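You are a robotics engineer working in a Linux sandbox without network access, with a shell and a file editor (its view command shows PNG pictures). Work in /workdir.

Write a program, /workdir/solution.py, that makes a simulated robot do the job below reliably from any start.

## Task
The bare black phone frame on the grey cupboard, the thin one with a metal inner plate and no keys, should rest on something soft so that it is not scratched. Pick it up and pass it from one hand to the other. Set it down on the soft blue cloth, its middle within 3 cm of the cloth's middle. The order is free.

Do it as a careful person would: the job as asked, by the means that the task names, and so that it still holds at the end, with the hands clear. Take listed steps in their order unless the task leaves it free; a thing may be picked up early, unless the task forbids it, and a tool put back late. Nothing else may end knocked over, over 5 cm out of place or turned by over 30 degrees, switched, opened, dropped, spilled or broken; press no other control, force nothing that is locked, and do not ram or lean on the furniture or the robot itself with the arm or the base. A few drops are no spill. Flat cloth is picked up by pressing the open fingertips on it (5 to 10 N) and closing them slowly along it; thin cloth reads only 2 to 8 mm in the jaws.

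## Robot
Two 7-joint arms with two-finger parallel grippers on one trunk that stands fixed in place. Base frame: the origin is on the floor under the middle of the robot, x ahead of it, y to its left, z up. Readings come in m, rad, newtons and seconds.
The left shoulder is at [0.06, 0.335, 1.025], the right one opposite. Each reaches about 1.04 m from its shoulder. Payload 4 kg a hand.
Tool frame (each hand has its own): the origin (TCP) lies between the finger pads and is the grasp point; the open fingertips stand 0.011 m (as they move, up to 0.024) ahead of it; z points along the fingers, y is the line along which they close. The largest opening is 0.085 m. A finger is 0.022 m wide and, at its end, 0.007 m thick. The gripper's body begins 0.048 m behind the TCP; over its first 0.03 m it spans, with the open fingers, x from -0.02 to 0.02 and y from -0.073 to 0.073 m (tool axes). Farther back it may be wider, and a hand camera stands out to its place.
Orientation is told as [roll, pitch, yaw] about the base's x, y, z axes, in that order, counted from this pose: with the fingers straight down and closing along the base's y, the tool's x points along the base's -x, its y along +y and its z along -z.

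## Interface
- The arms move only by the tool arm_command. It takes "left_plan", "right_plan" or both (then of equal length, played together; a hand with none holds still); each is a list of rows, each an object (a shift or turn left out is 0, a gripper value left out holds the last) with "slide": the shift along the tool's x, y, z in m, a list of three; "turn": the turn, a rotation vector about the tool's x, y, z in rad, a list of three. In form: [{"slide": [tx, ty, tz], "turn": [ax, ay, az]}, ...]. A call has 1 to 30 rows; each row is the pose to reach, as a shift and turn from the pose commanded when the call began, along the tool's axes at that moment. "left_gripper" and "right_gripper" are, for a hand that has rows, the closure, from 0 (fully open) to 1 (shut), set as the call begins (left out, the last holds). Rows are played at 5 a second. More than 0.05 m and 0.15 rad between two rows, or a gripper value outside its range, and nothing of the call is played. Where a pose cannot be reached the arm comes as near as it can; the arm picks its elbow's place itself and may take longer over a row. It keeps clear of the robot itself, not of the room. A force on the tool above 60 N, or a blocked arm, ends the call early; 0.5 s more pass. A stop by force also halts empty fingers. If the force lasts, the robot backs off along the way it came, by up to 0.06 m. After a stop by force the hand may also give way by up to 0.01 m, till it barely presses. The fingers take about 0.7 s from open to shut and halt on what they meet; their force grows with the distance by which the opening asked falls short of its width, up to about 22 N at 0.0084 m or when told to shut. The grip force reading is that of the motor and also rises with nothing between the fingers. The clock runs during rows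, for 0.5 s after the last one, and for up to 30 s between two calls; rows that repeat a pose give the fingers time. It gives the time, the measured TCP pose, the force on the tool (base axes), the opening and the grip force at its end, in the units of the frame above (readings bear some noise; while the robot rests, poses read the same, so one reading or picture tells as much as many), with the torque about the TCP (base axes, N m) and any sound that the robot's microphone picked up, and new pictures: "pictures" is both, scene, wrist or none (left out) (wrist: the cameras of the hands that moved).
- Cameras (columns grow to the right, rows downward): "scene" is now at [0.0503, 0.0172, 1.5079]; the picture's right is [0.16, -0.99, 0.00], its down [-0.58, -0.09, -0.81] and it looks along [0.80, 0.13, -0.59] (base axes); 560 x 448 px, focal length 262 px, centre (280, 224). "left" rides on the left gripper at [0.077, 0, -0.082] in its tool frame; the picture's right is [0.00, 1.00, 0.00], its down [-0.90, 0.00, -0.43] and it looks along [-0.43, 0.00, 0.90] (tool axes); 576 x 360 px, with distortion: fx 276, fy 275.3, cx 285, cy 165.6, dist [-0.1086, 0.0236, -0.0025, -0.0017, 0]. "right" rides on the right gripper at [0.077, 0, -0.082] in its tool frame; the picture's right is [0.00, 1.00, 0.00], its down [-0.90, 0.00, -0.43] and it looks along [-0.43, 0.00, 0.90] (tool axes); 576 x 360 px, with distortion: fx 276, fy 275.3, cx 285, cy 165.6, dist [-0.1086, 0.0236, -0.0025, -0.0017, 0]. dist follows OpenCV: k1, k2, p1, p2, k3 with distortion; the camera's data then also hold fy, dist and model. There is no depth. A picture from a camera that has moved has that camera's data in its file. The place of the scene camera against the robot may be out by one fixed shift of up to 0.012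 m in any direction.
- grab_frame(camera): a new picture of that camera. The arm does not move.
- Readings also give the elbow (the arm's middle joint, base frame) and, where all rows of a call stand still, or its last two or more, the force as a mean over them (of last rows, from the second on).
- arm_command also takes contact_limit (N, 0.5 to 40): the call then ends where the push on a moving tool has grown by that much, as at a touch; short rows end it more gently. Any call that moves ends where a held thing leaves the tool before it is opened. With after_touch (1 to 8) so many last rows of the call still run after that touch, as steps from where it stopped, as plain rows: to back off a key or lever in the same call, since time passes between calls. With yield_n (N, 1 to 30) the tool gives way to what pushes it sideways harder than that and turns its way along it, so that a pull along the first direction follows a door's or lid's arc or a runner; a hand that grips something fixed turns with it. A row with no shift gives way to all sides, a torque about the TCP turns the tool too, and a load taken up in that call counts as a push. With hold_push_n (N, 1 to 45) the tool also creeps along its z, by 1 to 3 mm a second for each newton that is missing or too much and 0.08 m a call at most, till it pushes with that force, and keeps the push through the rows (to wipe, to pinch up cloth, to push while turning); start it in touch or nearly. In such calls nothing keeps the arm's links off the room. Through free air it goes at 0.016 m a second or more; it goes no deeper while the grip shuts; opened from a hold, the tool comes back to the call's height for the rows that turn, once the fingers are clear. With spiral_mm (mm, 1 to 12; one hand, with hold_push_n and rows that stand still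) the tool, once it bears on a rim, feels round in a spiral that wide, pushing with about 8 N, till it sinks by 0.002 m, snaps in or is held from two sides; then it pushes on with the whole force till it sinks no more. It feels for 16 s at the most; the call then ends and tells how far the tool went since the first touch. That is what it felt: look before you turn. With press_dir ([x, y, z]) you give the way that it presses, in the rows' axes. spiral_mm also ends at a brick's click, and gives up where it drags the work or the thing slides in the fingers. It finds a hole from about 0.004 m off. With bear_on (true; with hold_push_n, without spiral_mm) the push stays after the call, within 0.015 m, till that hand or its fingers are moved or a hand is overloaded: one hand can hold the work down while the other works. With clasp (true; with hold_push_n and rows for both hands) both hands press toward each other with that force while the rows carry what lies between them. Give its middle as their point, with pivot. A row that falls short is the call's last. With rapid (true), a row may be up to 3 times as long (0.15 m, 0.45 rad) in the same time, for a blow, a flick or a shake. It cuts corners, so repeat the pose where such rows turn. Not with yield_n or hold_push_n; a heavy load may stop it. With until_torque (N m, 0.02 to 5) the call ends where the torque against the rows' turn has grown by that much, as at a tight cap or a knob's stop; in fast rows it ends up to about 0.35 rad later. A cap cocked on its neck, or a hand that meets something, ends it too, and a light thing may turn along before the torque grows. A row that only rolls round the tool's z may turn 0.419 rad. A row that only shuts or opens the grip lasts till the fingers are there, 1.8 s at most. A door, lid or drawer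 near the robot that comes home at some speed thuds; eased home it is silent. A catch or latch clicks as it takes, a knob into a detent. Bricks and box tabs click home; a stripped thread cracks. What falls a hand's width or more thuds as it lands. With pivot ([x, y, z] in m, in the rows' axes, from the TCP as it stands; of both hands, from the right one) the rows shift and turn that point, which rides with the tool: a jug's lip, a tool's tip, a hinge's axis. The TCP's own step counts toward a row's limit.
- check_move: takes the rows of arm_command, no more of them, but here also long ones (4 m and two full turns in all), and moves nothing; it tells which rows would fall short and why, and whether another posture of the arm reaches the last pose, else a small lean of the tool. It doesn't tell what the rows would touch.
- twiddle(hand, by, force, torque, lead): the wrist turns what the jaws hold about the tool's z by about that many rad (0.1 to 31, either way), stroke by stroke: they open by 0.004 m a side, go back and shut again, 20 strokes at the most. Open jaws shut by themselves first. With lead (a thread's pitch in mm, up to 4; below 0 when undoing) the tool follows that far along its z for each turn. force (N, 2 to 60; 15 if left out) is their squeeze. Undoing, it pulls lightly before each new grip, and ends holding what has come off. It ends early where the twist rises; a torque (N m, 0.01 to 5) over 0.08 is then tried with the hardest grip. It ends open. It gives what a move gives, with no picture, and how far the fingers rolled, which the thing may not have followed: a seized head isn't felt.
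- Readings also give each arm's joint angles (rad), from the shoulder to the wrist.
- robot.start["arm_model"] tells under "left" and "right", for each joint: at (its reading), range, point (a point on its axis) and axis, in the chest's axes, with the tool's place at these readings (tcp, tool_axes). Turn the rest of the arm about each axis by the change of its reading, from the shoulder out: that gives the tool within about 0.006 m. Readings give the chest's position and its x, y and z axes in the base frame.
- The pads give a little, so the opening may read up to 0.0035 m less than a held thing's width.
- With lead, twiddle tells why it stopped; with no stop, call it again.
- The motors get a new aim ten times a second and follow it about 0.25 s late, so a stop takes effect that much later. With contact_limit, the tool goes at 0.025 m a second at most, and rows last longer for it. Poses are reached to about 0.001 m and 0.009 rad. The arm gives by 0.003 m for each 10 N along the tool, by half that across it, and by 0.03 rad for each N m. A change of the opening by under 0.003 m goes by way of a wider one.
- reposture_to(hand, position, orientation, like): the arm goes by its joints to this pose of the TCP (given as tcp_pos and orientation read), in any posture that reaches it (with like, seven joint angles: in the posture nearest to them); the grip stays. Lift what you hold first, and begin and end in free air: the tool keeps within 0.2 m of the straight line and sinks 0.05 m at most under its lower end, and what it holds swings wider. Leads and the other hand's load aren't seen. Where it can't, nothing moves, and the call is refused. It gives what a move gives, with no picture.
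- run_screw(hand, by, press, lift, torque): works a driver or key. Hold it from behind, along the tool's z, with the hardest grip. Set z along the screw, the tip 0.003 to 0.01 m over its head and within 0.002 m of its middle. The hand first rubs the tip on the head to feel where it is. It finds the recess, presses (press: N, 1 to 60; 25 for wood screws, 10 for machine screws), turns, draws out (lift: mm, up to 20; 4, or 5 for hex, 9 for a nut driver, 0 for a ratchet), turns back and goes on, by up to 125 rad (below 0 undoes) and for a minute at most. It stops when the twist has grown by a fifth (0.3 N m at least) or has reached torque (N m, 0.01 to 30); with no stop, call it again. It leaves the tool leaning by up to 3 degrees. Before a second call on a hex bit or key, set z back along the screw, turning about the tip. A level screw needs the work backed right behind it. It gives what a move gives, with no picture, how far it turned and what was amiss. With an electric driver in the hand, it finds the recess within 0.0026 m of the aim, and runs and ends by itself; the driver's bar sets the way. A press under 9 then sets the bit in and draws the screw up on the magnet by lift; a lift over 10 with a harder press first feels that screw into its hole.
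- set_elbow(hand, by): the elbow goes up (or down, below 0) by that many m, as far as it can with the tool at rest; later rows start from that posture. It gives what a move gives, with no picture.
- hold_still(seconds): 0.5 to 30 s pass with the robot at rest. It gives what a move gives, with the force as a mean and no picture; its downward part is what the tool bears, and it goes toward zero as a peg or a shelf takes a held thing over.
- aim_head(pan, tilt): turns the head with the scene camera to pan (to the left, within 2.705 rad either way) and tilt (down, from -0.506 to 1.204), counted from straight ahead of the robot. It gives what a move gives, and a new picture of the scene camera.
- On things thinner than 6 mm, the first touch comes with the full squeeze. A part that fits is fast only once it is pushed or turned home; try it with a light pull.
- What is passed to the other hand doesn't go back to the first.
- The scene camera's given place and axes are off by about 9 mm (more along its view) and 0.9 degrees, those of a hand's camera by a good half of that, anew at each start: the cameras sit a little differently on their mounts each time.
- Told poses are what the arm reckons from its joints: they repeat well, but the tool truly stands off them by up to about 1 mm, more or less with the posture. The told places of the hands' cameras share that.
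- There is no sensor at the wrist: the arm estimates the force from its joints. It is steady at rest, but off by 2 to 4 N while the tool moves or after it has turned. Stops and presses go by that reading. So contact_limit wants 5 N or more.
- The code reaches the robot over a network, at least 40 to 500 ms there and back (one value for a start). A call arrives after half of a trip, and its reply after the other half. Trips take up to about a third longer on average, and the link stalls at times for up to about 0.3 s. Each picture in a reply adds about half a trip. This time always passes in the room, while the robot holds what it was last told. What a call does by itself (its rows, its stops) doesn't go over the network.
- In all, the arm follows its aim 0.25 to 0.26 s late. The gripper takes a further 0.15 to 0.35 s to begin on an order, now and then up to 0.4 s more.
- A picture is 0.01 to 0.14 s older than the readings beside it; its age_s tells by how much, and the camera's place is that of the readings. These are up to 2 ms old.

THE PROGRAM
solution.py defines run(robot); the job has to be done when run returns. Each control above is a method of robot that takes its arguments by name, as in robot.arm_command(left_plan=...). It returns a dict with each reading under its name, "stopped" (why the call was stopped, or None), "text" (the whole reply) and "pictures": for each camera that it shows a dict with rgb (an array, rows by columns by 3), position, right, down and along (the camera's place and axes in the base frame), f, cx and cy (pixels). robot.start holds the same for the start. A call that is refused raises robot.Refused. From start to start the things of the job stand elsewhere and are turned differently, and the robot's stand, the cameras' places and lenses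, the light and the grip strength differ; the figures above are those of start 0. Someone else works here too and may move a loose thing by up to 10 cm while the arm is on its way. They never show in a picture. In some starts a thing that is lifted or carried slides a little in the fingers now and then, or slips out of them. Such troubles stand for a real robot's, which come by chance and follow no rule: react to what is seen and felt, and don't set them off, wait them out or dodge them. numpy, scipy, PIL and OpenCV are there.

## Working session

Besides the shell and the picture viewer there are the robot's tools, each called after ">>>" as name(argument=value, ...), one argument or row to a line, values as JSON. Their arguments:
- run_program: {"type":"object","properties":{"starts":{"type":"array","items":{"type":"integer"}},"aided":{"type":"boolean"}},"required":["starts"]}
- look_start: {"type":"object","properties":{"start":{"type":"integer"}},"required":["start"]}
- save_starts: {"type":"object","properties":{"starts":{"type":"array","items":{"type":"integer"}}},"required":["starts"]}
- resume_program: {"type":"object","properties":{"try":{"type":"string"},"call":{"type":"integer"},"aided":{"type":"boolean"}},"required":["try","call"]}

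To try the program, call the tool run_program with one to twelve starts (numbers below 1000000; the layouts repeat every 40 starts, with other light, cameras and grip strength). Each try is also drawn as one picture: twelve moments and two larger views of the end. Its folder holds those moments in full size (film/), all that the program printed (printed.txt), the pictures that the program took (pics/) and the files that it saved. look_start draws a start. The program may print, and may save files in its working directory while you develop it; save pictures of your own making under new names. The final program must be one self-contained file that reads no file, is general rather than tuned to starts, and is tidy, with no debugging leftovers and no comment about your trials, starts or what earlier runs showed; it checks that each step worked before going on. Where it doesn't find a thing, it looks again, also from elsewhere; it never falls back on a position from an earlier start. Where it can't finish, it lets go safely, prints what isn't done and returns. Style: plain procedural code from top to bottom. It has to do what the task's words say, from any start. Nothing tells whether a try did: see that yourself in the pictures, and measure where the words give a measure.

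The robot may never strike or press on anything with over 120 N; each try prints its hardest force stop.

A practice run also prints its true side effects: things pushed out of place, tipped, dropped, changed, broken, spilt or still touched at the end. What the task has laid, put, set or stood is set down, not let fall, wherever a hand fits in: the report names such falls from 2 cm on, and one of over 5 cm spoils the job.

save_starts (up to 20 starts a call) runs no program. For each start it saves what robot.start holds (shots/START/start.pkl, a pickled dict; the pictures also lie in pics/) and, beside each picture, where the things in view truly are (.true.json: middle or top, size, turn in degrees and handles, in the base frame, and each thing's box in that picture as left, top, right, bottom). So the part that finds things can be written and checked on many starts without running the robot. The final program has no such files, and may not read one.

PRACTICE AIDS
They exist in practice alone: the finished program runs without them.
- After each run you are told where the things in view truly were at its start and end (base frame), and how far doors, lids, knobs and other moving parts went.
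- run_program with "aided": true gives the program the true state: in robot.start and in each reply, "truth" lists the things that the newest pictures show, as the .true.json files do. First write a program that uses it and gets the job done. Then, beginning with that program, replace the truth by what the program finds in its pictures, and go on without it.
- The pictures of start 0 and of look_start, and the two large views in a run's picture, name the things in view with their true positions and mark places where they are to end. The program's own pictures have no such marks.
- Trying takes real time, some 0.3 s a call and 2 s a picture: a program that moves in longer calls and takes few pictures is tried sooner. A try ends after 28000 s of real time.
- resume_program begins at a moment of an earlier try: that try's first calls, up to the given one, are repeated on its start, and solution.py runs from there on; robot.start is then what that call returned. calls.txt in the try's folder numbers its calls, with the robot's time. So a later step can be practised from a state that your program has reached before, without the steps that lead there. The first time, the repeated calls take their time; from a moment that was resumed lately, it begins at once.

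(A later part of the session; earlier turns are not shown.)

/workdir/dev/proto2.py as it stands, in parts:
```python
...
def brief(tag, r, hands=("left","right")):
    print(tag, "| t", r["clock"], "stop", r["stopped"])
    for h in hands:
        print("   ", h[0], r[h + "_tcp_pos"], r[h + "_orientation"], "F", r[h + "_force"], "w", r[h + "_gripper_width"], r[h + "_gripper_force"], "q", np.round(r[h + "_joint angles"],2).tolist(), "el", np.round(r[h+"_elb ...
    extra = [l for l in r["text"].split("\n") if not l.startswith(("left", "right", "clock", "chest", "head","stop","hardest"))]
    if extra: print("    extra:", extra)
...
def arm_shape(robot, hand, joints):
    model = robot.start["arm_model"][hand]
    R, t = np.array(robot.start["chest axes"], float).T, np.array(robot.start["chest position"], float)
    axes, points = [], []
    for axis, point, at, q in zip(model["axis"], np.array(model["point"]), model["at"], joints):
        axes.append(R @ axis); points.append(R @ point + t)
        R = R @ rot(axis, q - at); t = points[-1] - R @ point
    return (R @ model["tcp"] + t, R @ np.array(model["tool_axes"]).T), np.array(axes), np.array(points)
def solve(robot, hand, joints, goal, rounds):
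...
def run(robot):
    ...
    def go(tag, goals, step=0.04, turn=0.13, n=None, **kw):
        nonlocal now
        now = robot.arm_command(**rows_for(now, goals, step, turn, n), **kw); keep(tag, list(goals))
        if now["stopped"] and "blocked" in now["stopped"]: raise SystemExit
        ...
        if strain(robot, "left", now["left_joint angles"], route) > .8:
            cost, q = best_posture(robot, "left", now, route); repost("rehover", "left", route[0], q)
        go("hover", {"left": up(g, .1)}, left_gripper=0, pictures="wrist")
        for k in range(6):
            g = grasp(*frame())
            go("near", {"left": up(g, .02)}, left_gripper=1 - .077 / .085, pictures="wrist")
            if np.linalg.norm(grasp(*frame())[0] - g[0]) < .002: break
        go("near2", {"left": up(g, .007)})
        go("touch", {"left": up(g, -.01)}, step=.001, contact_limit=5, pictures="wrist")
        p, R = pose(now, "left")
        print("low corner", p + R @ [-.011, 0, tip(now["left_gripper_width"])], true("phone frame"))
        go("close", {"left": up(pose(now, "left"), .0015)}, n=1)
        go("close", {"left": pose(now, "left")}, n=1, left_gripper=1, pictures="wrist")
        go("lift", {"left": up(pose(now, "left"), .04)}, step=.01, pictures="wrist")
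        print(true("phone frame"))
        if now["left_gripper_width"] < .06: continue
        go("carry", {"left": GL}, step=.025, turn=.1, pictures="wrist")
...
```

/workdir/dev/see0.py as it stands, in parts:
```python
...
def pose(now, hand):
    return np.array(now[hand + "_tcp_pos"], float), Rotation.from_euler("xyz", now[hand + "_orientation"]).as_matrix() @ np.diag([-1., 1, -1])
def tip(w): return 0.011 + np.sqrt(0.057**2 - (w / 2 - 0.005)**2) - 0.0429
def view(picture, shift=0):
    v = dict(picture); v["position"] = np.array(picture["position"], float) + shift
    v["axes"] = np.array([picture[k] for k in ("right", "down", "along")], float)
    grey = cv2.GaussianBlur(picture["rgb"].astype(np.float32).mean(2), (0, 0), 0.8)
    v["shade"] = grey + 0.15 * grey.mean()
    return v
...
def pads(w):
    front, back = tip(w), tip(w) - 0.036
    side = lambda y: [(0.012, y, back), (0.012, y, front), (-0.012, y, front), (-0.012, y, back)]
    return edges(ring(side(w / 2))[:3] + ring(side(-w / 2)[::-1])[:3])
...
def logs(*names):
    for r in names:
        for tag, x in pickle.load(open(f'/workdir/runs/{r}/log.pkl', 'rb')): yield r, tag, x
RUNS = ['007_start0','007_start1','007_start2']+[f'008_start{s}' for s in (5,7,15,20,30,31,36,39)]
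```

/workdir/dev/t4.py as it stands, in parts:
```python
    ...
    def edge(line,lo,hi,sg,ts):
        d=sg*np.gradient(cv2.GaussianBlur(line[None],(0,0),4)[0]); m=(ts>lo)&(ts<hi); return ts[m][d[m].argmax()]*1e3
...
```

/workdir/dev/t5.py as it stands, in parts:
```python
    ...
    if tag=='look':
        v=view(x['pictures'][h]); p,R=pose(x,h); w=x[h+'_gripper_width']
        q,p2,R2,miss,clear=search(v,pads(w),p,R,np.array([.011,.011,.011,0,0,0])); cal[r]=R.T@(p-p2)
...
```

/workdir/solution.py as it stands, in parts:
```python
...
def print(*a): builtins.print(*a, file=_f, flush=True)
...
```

```bash
cd /workdir/dev; cat > main.py <<'E'
"""Pick up the bare phone frame, pass it to the other hand and set it down on the blue cloth.

Lengths are in metres. A pose is a 4 x 4 matrix in the base frame. The phone frame's own x runs
along it and its z points out of its open side. It is gripped across its width, one end by each
hand. The hands lean back with their cameras on top, so each sees the whole frame as it holds it.
"""
from types import SimpleNamespace

import cv2
import numpy as np
from numpy.linalg import inv, norm
from scipy.spatial.transform import Rotation

X, Y, Z = np.eye(3)
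SIDE = {"left": 1, "right": -1}
OTHER = {"left": "right", "right": "left"}

# The things: sizes by which they are recognised.
LENGTH, WIDTH, THICKNESS = 0.140, 0.068, 0.006
PLATE_ENDS, PLATE_HALF_WIDTH, STRIP_SIDES = (-0.0466, 0.0276), 0.0272, (-0.0039, 0.0065)
CLOTH_SIDE, CLOTH_THICKNESS = 0.138, 0.005
ROUGH_WORKTOP = 0.8  # a first guess of the cupboard's height, replaced by what the fingers feel

# The hands.
OPEN, NARROW = 0.085, 0.075  # finger openings
LEAN = np.radians(45)
REACHES = (0.05, 0.036, 0.057)  # places to grip, counted from the frame's middle
TAKING_DEPTH = 0.004  # how far the taking fingers reach under the frame
HOVER, NEAR, CARRY = 0.10, 0.02, 0.04  # heights over the grip or the resting place
PASSING_TILT = np.radians(18)  # towards the robot, which brings both wrists into easy reach

# Where each hand waits and overlooks the cupboard: position, heading and the arm's posture.
POSTS = {
    "left": ([0.58, 0.17, 1.03], 0.0, [1.08, 0.24, 0.72, 2.01, 0.59, 0.26, -0.95]),
    "right": ([0.56, -0.24, 1.03], 0.7, [0.0, 0.2, 0.08, 2.02, 2.04, -0.58, -1.5]),
}
OTHER_VIEWS = ([0.05, -0.07, -0.04], [0.0, 0.04, 0.08])  # shifts from a post: ahead, outward, up

GOOD_FIT = 0.65  # share of a model's edge points that must be found in a picture
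PLACING_TOLERANCE = 0.02
ATTEMPTS = 10


class Setback(Exception):
    """A step did not work."""


# ---------------------------------------------------------------- poses

def shift(vector):
    pose = np.eye(4)
    pose[:3, 3] = vector
    return pose


def turn(vector):
    pose = np.eye(4)
    pose[:3, :3] = cv2.Rodrigues(np.array(vector, float))[0]
    return pose


def raised(pose, height):
    return shift(height * Z) @ pose


def apply(pose, points):
    return points @ pose[:3, :3].T + pose[:3, 3]


def difference(start, end):
    """The shift and the rotation vector that lead from one pose to another."""
    return end[:3, 3] - start[:3, 3], Rotation.from_matrix(end[:3, :3] @ start[:3, :3].T).as_rotvec()


def distance(start, end):
    """How far two poses are apart, with a turn counted at half the frame's length."""
    slide, spin = difference(start, end)
    return max(norm(slide), norm(spin) * LENGTH / 2)


def path(start, goals, step):
    """Poses along straight lines through the goals, at most a step or 0.1 rad apart."""
    poses = []
    for goal in goals:
        slide, spin = difference(start, goal)
        count = 1 + int(max(norm(slide) / step, norm(spin) / 0.1))
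        for share in np.arange(1, count + 1) / count:
            poses.append(shift(start[:3, 3] + share * slide) @ turn(share * spin) @ shift(-start[:3, 3]) @ start)
        start = goal
    return poses


def flat(position, heading):
    return shift(position) @ turn(heading * Z)


def heading_of(pose):
    return np.arctan2(pose[1, 0], pose[0, 0])


def facing(frame, direction):
    """The frame's pose, taken end for end if need be, so that its x points along the direction."""
    return frame if frame[:3, 0] @ direction > 0 else frame @ turn(np.pi * Z)


def leaning(pose):
    """The tool's pose that points ahead and down along a pose's x, with the camera on top."""
    return pose @ turn(-LEAN * Y) @ turn(np.pi * X)


def post(hand):
    return leaning(flat(*POSTS[hand][:2]))


def fingertip(opening):
    """The point between the fingertips' lower corners, in the tool's axes; they advance as they close."""
    return np.array([-0.011, 0, np.sqrt(0.057**2 - (opening / 2 - 0.005)**2) - 0.0319])


def grip_pose(frame, reach, depth=0.0):
    """The tool's pose that grips the near end of the frame, the fingertips so deep under its underside."""
    return leaning(frame @ shift([-reach, 0, -THICKNESS / 2 - depth])) @ shift(-fingertip(WIDTH))


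# ---------------------------------------------------------------- pictures

def make_view(picture):
    grey = cv2.GaussianBlur(picture["rgb"].astype(np.float32).mean(axis=2), (0, 0), 0.8)
    axes = np.array([picture["right"], picture["down"], picture["along"]], float)
    return dict(picture, axes=axes, grey=grey + 0.15 * grey.mean())


def sample(view, image, points):
    """The image's values at a table of points in the room; NaN outside the picture."""
    x, y, z = np.moveaxis((points - view["position"]) @ view["axes"].T, -1, 0)
    x, y = x / np.maximum(z, 1e-3), y / np.maximum(z, 1e-3)
    k1, k2, p1, p2, k3 = view["dist"]
    r2 = np.minimum(x * x + y * y, 3)
    radial = 1 + r2 * (k1 + r2 * (k2 + r2 * k3))
    column = view["cx"] + view["f"] * (x * radial + 2 * p1 * x * y + p2 * (r2 + 2 * x * x))
    row = view["cy"] + view["fy"] * (y * radial + p1 * (r2 + 2 * y * y) + 2 * p2 * x * y)
    return cv2.remap(image, np.float32(column), np.float32(row), cv2.INTER_LINEAR, borderValue=np.nan)


def edge_model(*outlines):
    """Points and directions along outlines that, as the camera sees them, are dark on their left."""
    lines = [np.array(line, float) for corners in outlines for line in zip(corners, corners[1:])]
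    shares = np.linspace(0.1, 0.9, 16)[:, None]
    return (np.concatenate([a + shares * (b - a) for a, b in lines]),
            np.repeat([b - a for a, b in lines], len(shares), axis=0))


def frame_edges():
    """The metal plate, the strip on it and the two ends of the black rim."""
    (near, far), side, (right, left) = PLATE_ENDS, PLATE_HALF_WIDTH, STRIP_SIDES
    floor, rim, end = -0.001, 0.002, LENGTH / 2
    return edge_model(
        [(near, side, floor), (far, side, floor), (far, -side, floor), (near, -side, floor), (near, side, floor)],
        [(near, right, floor), (far, right, floor)], [(far, left, floor), (near, left, floor)],
        [(end, -0.03, rim), (end, 0.03, rim)], [(-end, 0.03, rim), (-end, -0.03, rim)])


def pad_edges(opening):
    """The dark inner faces of the two finger pads."""
    tip = fingertip(opening)[2]
    corners = [(0.012, tip - 0.036), (0.012, tip), (-0.012, tip), (-0.012, tip - 0.036)]
    return edge_model([(x, opening / 2, z) for x, z in corners], [(x, -opening / 2, z) for x, z in corners[::-1]])


def place_edges(view, model, pose):
    """The model's points in the room, and for each the step of one pixel across its edge."""
    points = apply(pose, model[0])
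    rays = points - view["position"]
    across = np.cross(rays, model[1] @ pose[:3, :3].T)
    return points, across * (norm(rays, axis=1) / norm(across, axis=1) / view["f"])[:, None]


def snap_to_edges(view, model, pose, pivot, play):
    """Pull the model onto the nearest edges; gives the share of its points that lie on one, and its pose."""
    for pixels in (5, 4, 3, 2, 2):
        points, across = place_edges(view, model, pose)
        offsets = np.arange(-pixels - 1, pixels + 1.1, 0.25)
        profiles = sample(view, view["grey"], points[:, None] + offsets[:, None] * across[:, None])
        rise = np.nan_to_num((profiles[:, 8:] - profiles[:, :-8]) / profiles.mean(axis=1, keepdims=True))
        miss, clearness = offsets[4 + rise.argmax(axis=1)], np.clip(rise.max(axis=1) / 0.1, 0, 1)
        weight = clearness / (1 + (miss / (0.3 * pixels))**2)
        slope = across @ pivot[:3, :3] / (across**2).sum(axis=1, keepdims=True)
        jacobian = np.c_[slope, np.cross(apply(inv(pivot), points), slope)] * play
        step = play * np.linalg.solve(jacobian.T * weight @ jacobian + np.eye(6), jacobian.T @ (weight * miss))
        pose = pivot @ shift(step[:3]) @ turn(step[3:]) @ inv(pivot) @ pose
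    return np.mean(clearness * (np.abs(miss) < 1.1)), pose


def fit_edges(view, model, guess, pivot, play):
    """The best fit of the model near a guess; play is how far it may shift along and turn about the pivot's axes."""
    play = np.array(play)
    steps = np.random.default_rng(0).uniform(-1, 1, (2000, 6)) * play * np.linspace(0, 1, 2000)[:, None]**0.3
    changes = np.tile(np.eye(4), (len(steps), 1, 1))
    changes[:, :3, 3], changes[:, :3, :3] = steps[:, :3], Rotation.from_rotvec(steps[:, 3:]).as_matrix()
    changes = pivot @ changes @ inv(pivot)
    points, across = place_edges(view, model, guess)
    points = points @ changes[:, :3, :3].transpose(0, 2, 1) + changes[:, None, :3, 3]
    contrast = np.log(sample(view, view["grey"], points + 3 * across) / sample(view, view["grey"], points - 3 * across))
    best = np.argsort(-np.clip(np.nan_to_num(contrast), -0.3, 0.3).mean(axis=1))[:5]
    return max((snap_to_edges(view, model, changes[k] @ guess, pivot, play) for k in best), key=lambda fit: fit[0])


CELL = 0.003


def plan_grid(height):
    """A level grid of points over all that the hands can reach."""
    x, y = np.meshgrid(np.arange(0.4, 1.1, CELL), np.arange(-0.6, 0.6, CELL), indexing="ij")
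    return np.dstack([x, y, np.full_like(x, height)])


def frame_candidates(view, table):
    """Poses on the table that look like a black slab with a bright plate in it."""
    grid = plan_grid(table + THICKNESS / 2)
    plan = np.log(sample(view, view["grey"], grid))
    plan = np.where(np.isnan(plan), np.nanmedian(plan), plan)
    half, headings, scores = 30, np.radians(np.arange(0, 360, 10)), []
    x, y = CELL * np.mgrid[-half:half + 1, -half:half + 1]
    for heading in headings:
        along, aside = x * np.cos(heading) + y * np.sin(heading), np.abs(y * np.cos(heading) - x * np.sin(heading))
        outside = np.maximum(np.abs(along) - LENGTH / 2, aside - WIDTH / 2)
        plate = (PLATE_ENDS[0] < along) & (along < PLATE_ENDS[1]) & (aside < PLATE_HALF_WIDTH)
        parts = plate, (outside < 0) & ~plate, (outside > 0) & (outside < 0.009)
        bright, dark, around = (cv2.filter2D(plan, -1, np.float32(part / part.sum())) for part in parts)
        scores.append(np.minimum(bright, around + 0.1) - dark)
    score, heading = np.max(scores, axis=0), headings[np.argmax(scores, axis=0)]
    peaks = np.argwhere(score == cv2.dilate(score, np.ones((11, 11))))
    peaks = sorted(map(tuple, peaks), key=lambda peak: -score[peak])[:6]
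    return [flat(grid[peak], heading[peak]) for peak in peaks]


def find_lying_frame(view, table, expected=None):
    """The pose of the frame where it lies, or None."""
    play = [0.012, 0.008, 0.012, 0.05, 0.05, 0.12]
    fits = [] if expected is None else [fit_edges(view, frame_edges(), expected, expected, play)]
    if not fits or fits[0][0] < 0.85:
        fits += [fit_edges(view, frame_edges(), pose, pose, play) for pose in frame_candidates(view, table)]
    quality, frame = max(fits, key=lambda fit: fit[0])
    return frame if quality > GOOD_FIT else None


def find_cloth(view, table):
    """By how much the largest blue patch misses the cloth's size, and the pose of that patch."""
    grid = plan_grid(table + CLOTH_THICKNESS)
    red, _, blue = cv2.split(cv2.GaussianBlur(view["rgb"].astype(np.float32), (0, 0), 1) + 8)
    blueness = sample(view, np.log(blue / red), grid)
    blueness = np.nan_to_num(blueness - np.nanmedian(blueness))
    mask = cv2.morphologyEx(np.uint8(blueness > 0.35), cv2.MORPH_OPEN, np.ones((3, 3)))
    cover = cv2.blur(np.float32(mask), (int(CLOTH_SIDE / CELL),) * 2)
    if cover.max() < 0.2:
        return np.inf, None
    middle = grid[np.unravel_index(cover.argmax(), cover.shape)]
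    points = grid[(mask > 0) & (norm(grid - middle, axis=2) < 0.8 * CLOTH_SIDE)]
    centre, sides, angle = cv2.minAreaRect(np.float32(points[:, :2]))
    return np.abs(np.array(sides) - CLOTH_SIDE).max(), flat([*centre, middle[2]], np.radians((angle + 45) % 90 - 45))


# ---------------------------------------------------------------- the arms' postures

def arm_shape(robot, hand, joints):
    """The tool's pose at these joint angles, and each joint's axis and a point on it."""
    model = robot.start["arm_model"][hand]
    link, tool_pose = shift(robot.start["chest position"]), shift(model["tcp"])
    link[:3, :3], tool_pose[:3, :3] = np.transpose(robot.start["chest axes"]), np.transpose(model["tool_axes"])
    axes, points = [], []
    for axis, point, angle in zip(np.array(model["axis"]), np.array(model["point"]), joints - model["at"]):
        axes.append(link[:3, :3] @ axis)
        points.append(apply(link, point))
        link = link @ shift(point) @ turn(angle * axis) @ shift(-point)
    return link @ tool_pose, np.array(axes), np.array(points)


def follow(robot, hand, joints, goal):
    """The joint angles that reach a pose by the least motion, the error left, and the joints' points."""
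    for _ in range(8):
        pose, axes, points = arm_shape(robot, hand, joints)
        slide, spin = difference(pose, goal)
        error = np.r_[slide, 0.3 * spin]
        if norm(error) < 3e-4:
            break
        jacobian = np.r_[np.cross(axes, pose[:3, 3] - points).T, 0.3 * axes.T]
        step = jacobian.T @ np.linalg.solve(jacobian @ jacobian.T + 1e-4 * np.eye(6), error)
        joints = joints + step / max(1, np.abs(step).max() / 0.4)
    return joints, norm(error), points


def strain(robot, hand, joints, route):
    """How hard a route is for the arm. Over 1, it falls short, nears a joint's limit,
    lets the elbow swing wide or low, or comes near the other hand's post."""
    low, high = np.transpose(robot.start["arm_model"][hand]["range"])
    worst = 0
    for pose in path(arm_shape(robot, hand, joints)[0], route, 0.04):
        joints, error, points = follow(robot, hand, joints, pose)
        shoulder, elbow, wrist = points[[1, 3, 5]]
        outward = SIDE[hand] * np.cross(Z, wrist - shoulder)
        room = norm(np.linspace(wrist, pose[:3, 3], 4) - POSTS[OTHER[hand]][0], axis=1).min()
        worst = max(worst, error / 0.002, 2 - np.minimum(joints - low, high - joints).min() / 0.15,
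                    (elbow - shoulder) @ outward / norm(outward) / 0.06, (0.05 - SIDE[hand] * elbow[1]) / 0.12,
                    (wrist[2] + 0.06 - elbow[2]) / 0.06, (0.27 - room) / 0.1)
    return worst


def best_posture(robot, hand, route):
    """The least strain of a route from the hand's post, and the posture there that gives it."""
    usual = follow(robot, hand, np.array(POSTS[hand][2]), post(hand))[0]
    options = [(strain(robot, hand, usual, route), usual)]
    for swing in (0.15, -0.15):
        joints = usual
        for _ in range(8):
            if min(option[0] for option in options) < 0.7:
                break
            joints = follow(robot, hand, joints + swing * np.array([1, 0, 1, 0, 0, 0, 0]), post(hand))[0]
            options.append((strain(robot, hand, joints, route), joints))
    return min(options, key=lambda option: option[0])


# ---------------------------------------------------------------- moving and looking

UPRIGHT = np.diag([-1.0, 1.0, -1.0])  # the tool's axes when its orientation reads zero


def tool(job, hand):
    pose = shift(job.now[hand + "_tcp_pos"])
    pose[:3, :3] = Rotation.from_euler("xyz", job.now[hand + "_orientation"]).as_matrix() @ UPRIGHT
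    return pose


def holds(job, hand):
    return abs(job.now[hand + "_gripper_width"] - WIDTH) < 0.004


def play(job, hand, poses, **options):
    """Take the tool through the poses; gives why it stopped, or None."""
    for first in range(0, len(poses), 30):
        steps = [difference(np.eye(4), inv(tool(job, hand)) @ pose) for pose in poses[first:first + 30]]
        rows = [{"slide": slide.tolist(), "turn": spin.tolist()} for slide, spin in steps]
        job.now = job.robot.arm_command(**{hand + "_plan": rows}, **options)
        if job.now["stopped"]:
            return job.now["stopped"]
    return None


def move(job, hand, goals, step=0.04, carried=np.eye(4), **options):
    """Take the tool, or what it carries at that pose in its axes, through the goals."""
    poses = [pose @ inv(carried) for pose in path(tool(job, hand) @ carried, goals, step)]
    stopped = play(job, hand, poses, **options)
    if stopped or distance(tool(job, hand), poses[-1]) > 0.008:
        raise Setback(stopped or f"the {hand} hand fell short of its goal")


def touch_down(job, hand, travel):
    """Lower the hand gently until it touches; tells whether it did."""
    here = tool(job, hand)
    return bool(play(job, hand, path(here, [raised(here, -travel)], 0.001), contact_limit=5))


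def set_fingers(job, hand, opening):
    job.now = job.robot.arm_command(**{hand + "_plan": [{"slide": [0, 0, 0]}], hand + "_gripper": 1 - opening / OPEN})


def take_posture(job, hand, joints):
    """Bring the hand to its post with the arm in this posture."""
    if np.abs(np.array(job.now[hand + "_joint angles"]) - joints).max() > 0.1:
        orientation = Rotation.from_matrix(post(hand)[:3, :3] @ UPRIGHT).as_euler("xyz")
        job.now = job.robot.reposture_to(hand=hand, position=POSTS[hand][0], orientation=orientation.tolist(),
                                         like=[float(angle) for angle in joints])
    move(job, hand, [post(hand)])


def look(job, hand):
    """A picture from the hand's camera, its place corrected by where it sees the open finger pads."""
    view = make_view(job.robot.grab_frame(camera=hand)["pictures"][hand])
    here, opening = tool(job, hand), job.now[hand + "_gripper_width"]
    if opening > OPEN - 0.001:
        quality, seen = fit_edges(view, pad_edges(opening), here, here, [0.013, 0.013, 0.013, 0, 0, 0])
        if quality > job.mount_fit[hand]:
            job.mount_fit[hand], job.mount_error[hand] = quality, (inv(here) @ seen)[:3, 3]
    view["position"] = view["position"] - here[:3, :3] @ job.mount_error[hand]
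    return view


def views_from_posts(job, hands):
    """Pictures from hands that wait at their posts and then, as long as more are asked for, from elsewhere."""
    for hand in hands:
        yield look(job, hand)
    for offset in OTHER_VIEWS:
        for hand in hands:
            move(job, hand, [shift(np.multiply(offset, [1, SIDE[hand], 1])) @ post(hand)])
            view = look(job, hand)
            move(job, hand, [post(hand)])
            yield view


def locate_frame(job):
    for view in views_from_posts(job, ["left", "right"]):
        frame = find_lying_frame(view, job.table)
        if frame is not None:
            return frame
    raise Setback("the phone frame is not to be seen")


def locate_cloth(job, hands):
    """The cloth's pose, from the first picture that shows all of it or else the one that shows most."""
    sightings = []
    for view in views_from_posts(job, hands):
        sightings.append(find_cloth(view, job.table))
        if sightings[-1][0] < 0.012:
            break
    misfit, cloth = min(sightings, key=lambda sighting: sighting[0])
    if misfit > 0.04:
        raise Setback("the blue cloth is not to be seen")
    return cloth


def see_held_frame(job, holder, looker):
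    """Check that the frame is still held and measure anew, with one hand's camera, how it sits in the fingers."""
    view, here = look(job, looker), tool(job, holder)
    quality, frame = fit_edges(view, frame_edges(), here @ job.held, here, [0.007, 0.003, 0.007, 0.03, 0.4, 0.03])
    if not holds(job, holder) or quality < GOOD_FIT:
        raise Setback(f"the frame is not where the {holder} hand should hold it")
    job.held = inv(here) @ frame
    return frame


def carry(job, hand, goals):
    """Take the held frame through the goals, making up at each for any slide in the fingers."""
    for goal in goals:
        move(job, hand, [goal], step=0.025, carried=facing(job.held, Z))
        see_held_frame(job, hand, hand)


# ---------------------------------------------------------------- routes of the frame

def lifting_route(frame):
    """Just off the table and back towards the hand, clear of whatever overhangs the far end; then up."""
    free = raised(frame, 0.005) @ turn(0.03 * Y)
    return [free, free @ shift(-0.025 * X), raised(frame, CARRY) @ shift(-0.025 * X)]


def carrying_route(frame, goal):
    """Low over the table: into line with the goal, away from the things at the back, and then sideways to it."""
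    in_line = flat([goal[0, 3], frame[1, 3], goal[2, 3]], heading_of(frame))
    sideways = path(in_line, [goal], 0.01)
    return [in_line, sideways[len(sideways) // 2], goal]


def passing_pose(cloth, hand):
    """Where the frame changes hands, low over the cloth; its x points away from this hand."""
    return shift(cloth[:3, 3] + CARRY * Z) @ turn(-PASSING_TILT * Y) @ turn(-SIDE[hand] * np.pi / 2 * Z)


def resting_pose(cloth, hand):
    """The frame on the middle of the cloth: square to it, or corner to corner if the hand reaches across."""
    slant = 0 if SIDE[hand] * cloth[1, 3] > 0 else -SIDE[hand] * np.pi / 4
    return raised(cloth, THICKNESS / 2) @ turn(slant * Z)


def squared(frame, direction):
    """The lying frame's pose without the slight tilt that is only an error of sight."""
    frame = facing(frame, direction)
    roll = np.arcsin(frame[2, 1])
    return flat(frame[:3, 3], heading_of(frame)) @ turn(X * (roll if abs(roll) > 0.05 else 0))


# ---------------------------------------------------------------- the steps of the job

def choose_hand(job, frame, cloth):
    """The hand that is to pick the frame up, the direction it points in, and the posture it starts from."""
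    hands = [job.taker] if job.taker else sorted(SIDE, key=lambda hand: SIDE[hand] * cloth[1, 3])
    options = []
    for hand in hands:
        from_shoulder = frame[:3, 3] - job.robot.start["arm_model"][hand]["point"][1]
        for direction in (from_shoulder * [1, 1, 0], from_shoulder * [-1, -1, 0]):
            lying = squared(frame, direction)
            goal = raised(resting_pose(cloth, hand), CARRY) if job.taker else passing_pose(cloth, hand)
            route = [raised(lying, HOVER), lying] + lifting_route(lying) + carrying_route(lying, goal)
            cost, joints = best_posture(job.robot, hand, [grip_pose(pose, job.reach) for pose in route])
            if cost < 1:
                return hand, lying[:3, 0], joints
            options.append((cost, hand, lying[:3, 0], joints))
    cost, *choice = min(options, key=lambda option: option[0])
    if cost > 2:
        raise Setback("the frame lies out of reach")
    return choice


def line_up(job, hand, frame, direction):
    """Follow the lying frame until the open fingers are just over it and it has stayed where it was."""
    height = HOVER
    for _ in range(12):
        goal = grip_pose(squared(frame, direction), job.reach)
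        if height == HOVER:
            here = tool(job, hand)
            move(job, hand, [raised(here, max(0, goal[2, 3] + HOVER - here[2, 3])), raised(goal, HOVER)])
        else:
            move(job, hand, [raised(goal, NEAR)], step=0.01, contact_limit=12)
        seen = find_lying_frame(look(job, hand), job.table, frame)
        if seen is None and height == HOVER:
            raise Setback("the frame is no longer under the hand")
        miss = np.inf if seen is None else distance(goal, grip_pose(squared(seen, direction), job.reach))
        frame = frame if seen is None else seen
        if height == NEAR and miss < 0.002:
            return frame
        height = NEAR if miss < 0.012 else HOVER
        if height == NEAR and job.now[hand + "_gripper_width"] > NARROW + 0.002:
            set_fingers(job, hand, NARROW)
    raise Setback("the frame does not lie still")


def pick_up(job, hand, frame, direction):
    """Set the fingertips down on either side of the frame, grip it and lift it."""
    frame = line_up(job, hand, frame, direction)
    move(job, hand, [raised(grip_pose(squared(frame, direction), job.reach), 0.008)], step=0.005, contact_limit=8)
    touch_down(job, hand, 0.018)
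    frame, here = find_lying_frame(look(job, hand), job.table, frame), tool(job, hand)
    if frame is None:
        raise Setback("the frame is not between the fingers")
    along, aside, above = apply(inv(facing(frame, direction)) @ here, fingertip(NARROW)) + [job.reach, 0, THICKNESS / 2]
    if abs(along) > 0.006 or abs(aside) > (NARROW - WIDTH) / 2:
        raise Setback("the frame is not between the fingers")
    if above > 0.002:
        job.reach = REACHES[(REACHES.index(job.reach) + 1) % len(REACHES)]
        raise Setback("a fingertip came down on something beside the frame")
    job.table = apply(here, fingertip(NARROW))[2]
    move(job, hand, [raised(here, max(0.001, -above))])
    set_fingers(job, hand, 0)
    job.held = inv(tool(job, hand)) @ frame
    lying = facing(see_held_frame(job, hand, hand), direction)
    move(job, hand, lifting_route(lying), step=0.008, carried=facing(job.held, Z))
    return facing(see_held_frame(job, hand, hand), direction)


def take_hold(job, giver, taker):
    """Bring the open fingers around the free end of the held frame and close them."""
    direction = -facing(tool(job, giver) @ job.held, tool(job, giver)[:3, 2])[:3, 0]
    goal = grip_pose(facing(tool(job, giver) @ job.held, direction), REACHES[0], TAKING_DEPTH)
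    for height, step in ((0.06, 0.04), (0.022, 0.01), (0, 0.005), (0, 0.005), (0, 0.005)):
        guard = {} if height > NEAR + 0.01 else {"contact_limit": 8}
        move(job, taker, [raised(goal, height)], step=step, **guard)
        frame = see_held_frame(job, giver, taker)
        goal = grip_pose(facing(frame, direction), REACHES[0], TAKING_DEPTH)
        if distance(tool(job, taker), goal) < 0.0025:
            set_fingers(job, taker, 0)
            break
    if not holds(job, taker):
        raise Setback("the second hand got no hold of the frame")
    return frame


def pass_over(job, giver, cloth):
    """Pass the held frame to the other hand over the cloth and take the first hand away."""
    taker = OTHER[giver]
    passing, resting = passing_pose(cloth, taker), resting_pose(cloth, taker)
    route = [raised(passing, 0.06), passing, raised(resting, CARRY), resting, raised(resting, HOVER)]
    take_posture(job, taker, best_posture(job.robot, taker, [grip_pose(pose, REACHES[0]) for pose in route])[1])
    for tries_left in (2, 1, 0):
        carry(job, giver, [passing_pose(cloth, giver)])
        try:
            frame = take_hold(job, giver, taker)
            break
        except Setback:
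            if not tries_left or not holds(job, giver):
                raise
            set_fingers(job, taker, OPEN)
            move(job, taker, [raised(tool(job, taker), 0.05)])
    job.taker, job.held = taker, inv(tool(job, taker)) @ frame
    withdraw(job, giver)
    see_held_frame(job, taker, taker)


def lay_down(job, hand):
    """Lower the held frame onto the middle of the cloth until it rests there, and let go."""
    for height in (CARRY, 0.014):
        resting = resting_pose(locate_cloth(job, [OTHER[hand]]), hand)
        carry(job, hand, [raised(resting, height)])
    carry(job, hand, [raised(resting, 0.012)])
    for _ in range(3):
        touch_down(job, hand, 0.02)
        if see_held_frame(job, hand, hand)[2, 3] < resting[2, 3] + 0.007:
            return withdraw(job, hand)
    raise Setback("the frame does not come to rest on the cloth")


def withdraw(job, hand):
    """Open the fingers, lift the hand clear and bring it back to its post."""
    here = tool(job, hand)
    if distance(here, post(hand)) > 0.01:
        set_fingers(job, hand, NARROW + 0.002)
        clear = raised(here, max(0, job.table + HOVER - here[2, 3]))
        move(job, hand, [clear], step=0.02)
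        move(job, hand, [post(hand)], **{hand + "_gripper": 0})


def let_go_safely(job):
    """Bring both hands back to their posts; one that still holds the frame sets it down first."""
    for hand in sorted(SIDE, key=lambda hand: (holds(job, hand), hand == job.taker)):
        try:
            if holds(job, hand) and not holds(job, OTHER[hand]):
                touch_down(job, hand, tool(job, hand)[2, 3] - job.table)
            withdraw(job, hand)
        except (Setback, job.robot.Refused) as setback:
            print(f"The {hand} hand could not withdraw: {setback}")


def go_to_posts(job):
    """Draw both hands in to free air, and from there turn them to overlook the cupboard."""
    far = [hand for hand in SIDE if distance(tool(job, hand), post(hand)) > 0.01]
    for hand in far:
        here = tool(job, hand)
        move(job, hand, [shift([0.42, 0.22 * SIDE[hand], 1.05] - here[:3, 3]) @ here], **{hand + "_gripper": 0})
    for hand in far:
        take_posture(job, hand, POSTS[hand][2])


def run(robot):
    job = SimpleNamespace(robot=robot, now=robot.start, table=ROUGH_WORKTOP, reach=REACHES[0], held=None, taker=None,
                          mount_fit=dict.fromkeys(SIDE, 0.5), mount_error=dict.fromkeys(SIDE, np.zeros(3)))
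    for attempts_left in range(ATTEMPTS, -1, -1):
        try:
            go_to_posts(job)
            cloth, frame = locate_cloth(job, ["right", "left"]), locate_frame(job)
            off_centre = norm((frame - cloth)[:2, 3])
            if job.taker and off_centre < PLACING_TOLERANCE:
                print(f"Done: the frame changed hands and lies {off_centre * 100:.1f} cm from the cloth's middle.")
                return
            if not attempts_left:
                break

            hand, direction, joints = choose_hand(job, frame, cloth)
            take_posture(job, hand, joints)
            frame = pick_up(job, hand, frame, direction)
            cloth = locate_cloth(job, [OTHER[hand]])
            if job.taker:
                carry(job, hand, carrying_route(frame, raised(resting_pose(cloth, hand), CARRY)))
            else:
                carry(job, hand, carrying_route(frame, passing_pose(cloth, hand)))
                pass_over(job, hand, cloth)
            lay_down(job, job.taker)
        except (Setback, robot.Refused) as setback:
            print(f"Setback: {setback}")
            let_go_safely(job)
    if not job.taker:
        print("Not done: the frame has not been passed from one hand to the other.")
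    print("Not done: the frame is not known to lie on the middle of the cloth.")
E
cat > p1.py <<'E'
import main as M, numpy as np, pickle, time, sys
from main import *
from see0 import logs, RUNS
np.set_printoptions(precision=1,suppress=True,linewidth=200)
def tr(x,n='phone frame'):
    t=[t for t in x.get('truth',[]) if t['name']==n]
    return t[0] if t else None
class R:
    def grab_frame(s,camera): return s.x
job=None;last=None
for r,tag,x in logs(*RUNS):
    if r!=last: job=SimpleNamespace(robot=R(),mount_fit=dict.fromkeys(SIDE,.5),mount_error=dict.fromkeys(SIDE,np.zeros(3))); last=r
    job.robot.x=x; job.now=x
    if tag in ('look','hover','near','touch','up'):
        for h in ('left','right'):
            if h not in x['pictures'] or (tag=='hover' and x[h+'_gripper_width']<.084): continue
            v=look(job,h); t0=time.time()
            c=frame_candidates(v,.8); t1=time.time()
            fits=[fit_edges(v,frame_edges(),p,p,[0.012, 0.008, 0.012, 0.05, 0.05, 0.12]) for p in c]; t2=time.time()
            k=int(np.argmax([f[0] for f in fits])); F=fits[k][1]; t=tr(x)
            m,C=find_cloth(v,.8); tc=tr(x,'wiping cloth')
            print(r[4:],tag,h[0],k,[int(f[0]*100) for f in fits],(F[:3,3]-t['centre'])*1e3,np.degrees(Rotation.from_matrix(F[:3,:3]).as_euler('xyz'))-[0,0,t['yaw']+90],'| cloth %.0f'%(m*1e3),None if C is None or tc is None else (C[:2,3]-tc['centre'][:2])*1e3)
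print('t %.2f %.2f'%(t1-t0,t2-t1))
E
python3 p1.py
```

```text
start0 look l 0 [85, 22, 21, 14, 13, 8] [-1.5  1.3  2. ] [ 2.1 -1.6  0. ] | cloth 6 [-0.   4.5]
start0 look r 0 [76, 37, 14, 24, 21, 5] [-7.1 -2.3  1.5] [-0.9 -1.3 -1.2] | cloth 6 [-6.  -1.5]
start0 hover l 0 [95, 9, 5, 21, 20, 25] [1.  0.1 0.5] [ 0.6  0.2 -0.1] | cloth 36 [10.2 23.4]
start0 near l 0 [95, 40, 21, 8, 4, 4] [-0.4 -0.7  1.1] [ 0.3  0.1 -0.1] | cloth inf None
start0 touch l 0 [96, 46, 21, 9, 4, 4] [-0.9  0.3  0.1] [0.2 0.1 0. ] | cloth inf None
start0 hover l 0 [95, 5, 11, 38, 39, 6] [-0.2  0.1 -1.3] [-0.6 -0.2  0.1] | cloth 3 [-1.5  4.5]
start0 near l 0 [95, 39, 17, 6, 5, 5] [-0.5  0.  -0.1] [0.  0.3 0. ] | cloth 45 [-1.5 28.5]
start0 touch l 0 [95, 17, 18, 4, 13, 6] [-0.7 -0.1  0.2] [0.3 0.3 0.1] | cloth 82 [25.4 61.3]
start0 up r 2 [11, 10, 93, 20, 8, 46] [-0.5  1.8  0.2] [  -0.7   -1.2 -359.5] | cloth 3 [-2.   0.5]
start1 look l 0 [87, 38, 26, 17, 13, 13] [-2.6  0.9  4.5] [-1.3 -1.6  0.5] | cloth 6 [1.  1.5]
start1 look r 3 [18, 12, 11, 20, 13, 13] [-119.6 -665.5  -24.1] [   2.4   -0.9 -149.2] | cloth 9 [-0.5  1.5]
start1 hover l 0 [95, 23, 13, 14, 22, 22] [ 0.  -0.4  1.1] [-0.8  0.4  0. ] | cloth 84 [-1.9 47.8]
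start1 near l 0 [85, 19, 38, 6, 25, 9] [-2.  17.1  1.1] [0.4 0.  0.1] | cloth inf None
start1 near l 0 [88, 18, 18, 8, 7, 11] [0.  0.9 1. ] [ 0.7 -0.1  0.1] | cloth inf None
start1 near l 0 [95, 14, 5, 8, 31, 8] [-0.3 -0.1  0.6] [-0.1 -0.   0.1] | cloth 78 [11.8 44. ]
start1 touch l 0 [96, 10, 5, 27, 3, 15] [-0.4  0.1  0.6] [-0.1  0.2  0.2] | cloth inf None
start1 up r 5 [4, 12, 13, 17, 16, 88] [-0.5  1.   2.1] [  -0.9   -0.7 -359.7] | cloth 6 [-1. -0.]
start2 look l 0 [88, 15, 19, 37, 13, 22] [-1.6 -0.4 -0.6] [ 0.3 -1.8 -0.2] | cloth 6 [-3.  3.]
start2 look r 5 [20, 16, 10, 16, 16, 37] [  57.8 -238.3   14.2] [  7.9  -7.7 -94.2] | cloth 6 [-0.  -1.5]
start2 hover l 0 [95, 11, 17, 5, 15, 28] [-0.5  0.  -0.2] [ 0.4  1.2 -0.3] | cloth inf None
start2 near l 0 [95, 26, 19, 17, 11, 18] [-0.5 -0.1 -0.1] [-0.3  0.6 -0.3] | cloth inf None
start2 touch l 0 [95, 46, 14, 15, 11, 20] [-0.6 -0.3 -0.1] [ 0.4  0.7 -0.3] | cloth inf None
start2 up r 4 [11, 7, 19, 18, 95, 19] [-0.4  0.3  1. ] [  -0.2   -1.  -359.7] | cloth 3 [-0.5  0.5]
start5 look l 0 [89, 30, 29, 15, 17, 28] [-2.9  2.   2.2] [-0.  -0.3  0.2] | cloth 3 [-1.5  4. ]
start5 look r 0 [82, 21, 8, 16, 15, 16] [-8.1 -1.4  2.7] [-0.2 -0.4 -0.7] | cloth 6 [-6.  -0.5]
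start5 hover l 0 [95, 30, 7, 27, 19, 22] [-0.7  0.4  0.3] [1.3 1.1 0.4] | cloth 28 [21.1 28.6]
start5 near l 0 [78, 21, 12, 4, 38, 4] [-0.6  0.2  0.9] [0.2 0.9 0.7] | cloth inf None
start5 near l 0 [95, 26, 12, 4, 5, 8] [-0.6  0.4  0.3] [0.5 1.  0.4] | cloth inf None
start5 touch l 0 [95, 15, 10, 12, 5, 9] [-0.3 -0.3  0.3] [0.5 0.8 0.3] | cloth inf None
start7 look l 0 [94, 10, 8, 15, 15, 7] [-1.9  0.3  2. ] [-1.9  0.2 -0.4] | cloth 6 [-3.   2.5]
start7 look r 4 [15, 15, 17, 13, 24, 15] [ -42.1 -665.3  -19.8] [-0.6  3.6 54.5] | cloth 6 [-3.  -0.5]
start7 hover l 0 [95, 26, 21, 25, 13, 8] [-1.4  0.3 -0.1] [0.7 1.2 0. ] | cloth 87 [-1.5 50.5]
start7 near l 0 [90, 22, 16, 16, 9, 24] [-6.1  9.7 -0.8] [0.6 0.6 0.3] | cloth inf None
start7 near l 0 [93, 24, 14, 11, 18, 10] [-1.1 -0.3 -0.5] [ 0.7  0.7 -0.7] | cloth inf None
start7 near l 0 [95, 7, 22, 19, 6, 3] [-0.9 -0.6 -0.7] [ 0.4  0.5 -0.6] | cloth inf None
start7 touch l 0 [95, 55, 18, 11, 16, 14] [-1.  -0.  -0.6] [ 0.1  0.4 -0.5] | cloth inf None
start7 up r 0 [20, 11, 8, 9, 7, 18] [ -80.8 -140.2   -0.2] [   0.5   -6.4 -342.3] | cloth 3 [-0.5  1. ]
start15 look l 0 [85, 19, 13, 18, 26, 13] [-1.2  2.2  3. ] [ 1.2 -0.1  0.3] | cloth 6 [2.  4.5]
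start15 look r 0 [84, 11, 25, 31, 15, 18] [-9.6 -4.6 -0.5] [-0.8 -0.1  0.2] | cloth 6 [-4. -3.]
start15 hover l 0 [95, 17, 15, 28, 19, 21] [-0.1  0.4  0.3] [-0.3  0.9  0.6] | cloth 51 [21.5 28.5]
start15 near l 0 [95, 32, 12, 11, 11, 17] [-0.3  0.2  0.5] [-0.   0.6  0.5] | cloth inf None
start15 touch l 0 [95, 12, 23, 31, 7, 14] [-0.4  0.2  0.6] [-0.2  0.5  0.6] | cloth inf None
start20 look l 0 [89, 21, 27, 13, 11, 29] [-3.1 -0.7  2. ] [-0.5  0.6 -0.3] | cloth 6 [-4.   1.5]
start20 look r 5 [15, 19, 19, 14, 27, 38] [  87.1 -250.3   -3.1] [  0.2  -3.1 -90.4] | cloth 6 [-1.  -1.5]
start20 hover l 0 [95, 26, 14, 16, 4, 10] [-1.6  0.4 -0.3] [ 1.8  1.5 -0.2] | cloth inf None
start20 near l 0 [95, 18, 35, 15, 15, 9] [-0.9 -0.1 -0.1] [-0.4  1.2 -0.3] | cloth inf None
start20 touch l 0 [95, 19, 10, 16, 50, 8] [-0.8 -0.1 -0.1] [-0.3  1.  -0.3] | cloth inf None
start20 up r 5 [8, 15, 10, 18, 21, 22] [-119.7 -242.    -9.7] [  5.2   6.1 -61.1] | cloth 6 [-1.  -1.5]
start30 look l 3 [26, 27, 24, 86, 39, 26] [-8.   2.5  8.2] [ 2.  -1.3  0.4] | cloth 6 [-2.   3.5]
start30 look r 2 [17, 12, 67, 13, 33, 6] [-8.9 -2.1  8.4] [-1.8 -1.9 -0.4] | cloth 9 [-0.5  0.5]
start30 hover l 0 [90, 6, 32, 11, 5, 17] [-0.4 -0.9  1.1] [ 5.4 -0.7 -0.4] | cloth 48 [27.7  5.3]
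start30 near l 0 [89, 7, 20, 38, 38, 4] [-0.5 -1.5  1.5] [ 2.7 -0.5 -0.3] | cloth inf None
start30 touch l 0 [88, 36, 6, 6, 18, 6] [-0.6 -1.3  0.9] [ 1.9 -0.3 -0.3] | cloth inf None
start31 look l 2 [14, 10, 95, 10, 35, 38] [0.1 0.3 1.4] [0.5 0.1 0.1] | cloth 6 [2. 2.]
start31 look r 0 [98, 22, 15, 26, 46, 13] [-1.  -0.   2.1] [0.2 0.6 0.7] | cloth 6 [-1.   0.5]
start31 hover l 0 [95, 17, 16, 8, 52, 17] [-0.5  0.3 -0.2] [-0.3 -0.5  0.3] | cloth 72 [-2.5 41. ]
start31 near l 0 [95, 26, 31, 18, 11, 12] [-0.7  0.3  0.8] [-0.6  0.2  0.2] | cloth inf None
start31 touch l 0 [95, 34, 29, 26, 29, 16] [-0.7 -0.   0.7] [-0.2  0.2  0.1] | cloth inf None
start31 up r 4 [17, 5, 12, 18, 19, 18] [-115.4 -241.4   -0.6] [  9.4   1.5 -60.8] | cloth 6 [-1.   0.5]
start36 look l 2 [24, 8, 81, 32, 9, 24] [-2.8  0.   6.9] [ 3.3 -1.9  0.3] | cloth 6 [-1.  0.]
start36 look r 0 [82, 41, 23, 39, 13, 20] [-3.8  0.5  3.1] [-1.  -2.9 -1.4] | cloth 6 [-1. -0.]
start36 hover l 0 [84, 19, 11, 5, 14, 15] [ 0.2 -1.   0. ] [ 2.6 -1.4 -0.3] | cloth 44 [23.8  2.4]
start36 near l 0 [94, 42, 40, 22, 17, 5] [-0.7 -1.1 -0.4] [-1.   2.5 -0.5] | cloth inf None
start36 touch l 0 [88, 22, 26, 39, 52, 8] [-0.6 -1.1  0.1] [-0.7  1.7 -0.3] | cloth inf None
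start36 near l 0 [89, 40, 40, 22, 18, 21] [-1.2 -1.  -0. ] [-1.2  2.   0.2] | cloth inf None
start36 touch l 0 [87, 27, 23, 53, 11, 10] [-0.9 -0.8 -0.2] [0.9 1.6 0.1] | cloth inf None
start39 look l 0 [92, 11, 15, 20, 22, 22] [-2.3  0.8  5.2] [0.9 0.4 0. ] | cloth 6 [-0.   0.5]
start39 look r 1 [28, 91, 17, 10, 14, 29] [-0.6 -3.4  7. ] [-1.2  0.3  0.3] | cloth 9 [ 1.5 -1. ]
start39 hover l 0 [95, 13, 8, 4, 21, 31] [ 0.  -1.3  0.2] [-1.3  0.6 -0.3] | cloth 6 [-0.  -2.5]
start39 near l 0 [86, 13, 4, 4, 23, 15] [-0.8 -0.6  1.1] [-0.8  0.8  0.7] | cloth 12 [-0.  8.]
start39 near l 0 [95, 4, 8, 15, 6, 15] [-0.4 -0.5  0.7] [-0.8  0.5  0.4] | cloth 85 [ 9.8 62.7]
start39 touch l 0 [95, 8, 11, 5, 15, 4] [-0.7 -0.3  0.9] [-0.2  0.5  0.4] | cloth inf None
start39 up r 5 [25, 11, 13, 19, 8, 93] [-0.5  0.5  4.2] [  -0.    -1.5 -360.7] | cloth 3 [-0.5  0.5]
t 0.57 0.29
```

```bash
cd /workdir/dev; python3 - <<'E'
s=open('main.py').read()
a=s.index("    half, headings, scores = 30"); b=s.index("    score, heading = np.max(scores")
s=s[:a]+'''    headings, scores = np.radians(np.arange(0, 360, 10)), []
    x, y = CELL * np.mgrid[-30:31, -30:31]
    for heading in headings:
        along, aside = x * np.cos(heading) + y * np.sin(heading), np.abs(y * np.cos(heading) - x * np.sin(heading))
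        outside = np.maximum(np.abs(along) - LENGTH / 2, aside - WIDTH / 2)
        plate = (PLATE_ENDS[0] < along) & (along < PLATE_ENDS[1]) & (aside < PLATE_HALF_WIDTH)
        window = outside < 0.006
        pattern = np.where(plate, 1 - 0.4 * (aside < 0.005), 0.5 * (outside > 0))
        pattern = (pattern - pattern[window].mean()) / pattern[window].std()
        match, mean, power = (cv2.filter2D(image, -1, np.float32(kernel * window / window.sum()))
                              for image, kernel in ((plan, pattern), (plan, 1), (plan**2, 1)))
        scores.append(match / np.sqrt(power - mean**2 + 0.01))
'''+s[b:]
open('main.py','w').write(s)
E
python3 p1.py | awk '{print $1,$2,$3,$4,$5,$6,$7,$8,$9,$10}' | grep -v " [lr] 0 \[[89]" 
```

```text
start0 look r 0 [76, 20, 49, 17, 20, 44]
start1 look r 2 [23, 14, 37, 20, 13, 8]
start2 look r 3 [18, 20, 19, 43, 18, 19]
start5 near l 0 [78, 23, 23, 26, 18, 3]
start7 look r 1 [21, 37, 18, 33, 16, 23]
start20 look r 1 [19, 46, 21, 37, 38, 26]
start30 look r 0 [67, 30, 31, 25, 29, 39]
t 0.50 0.20       
```

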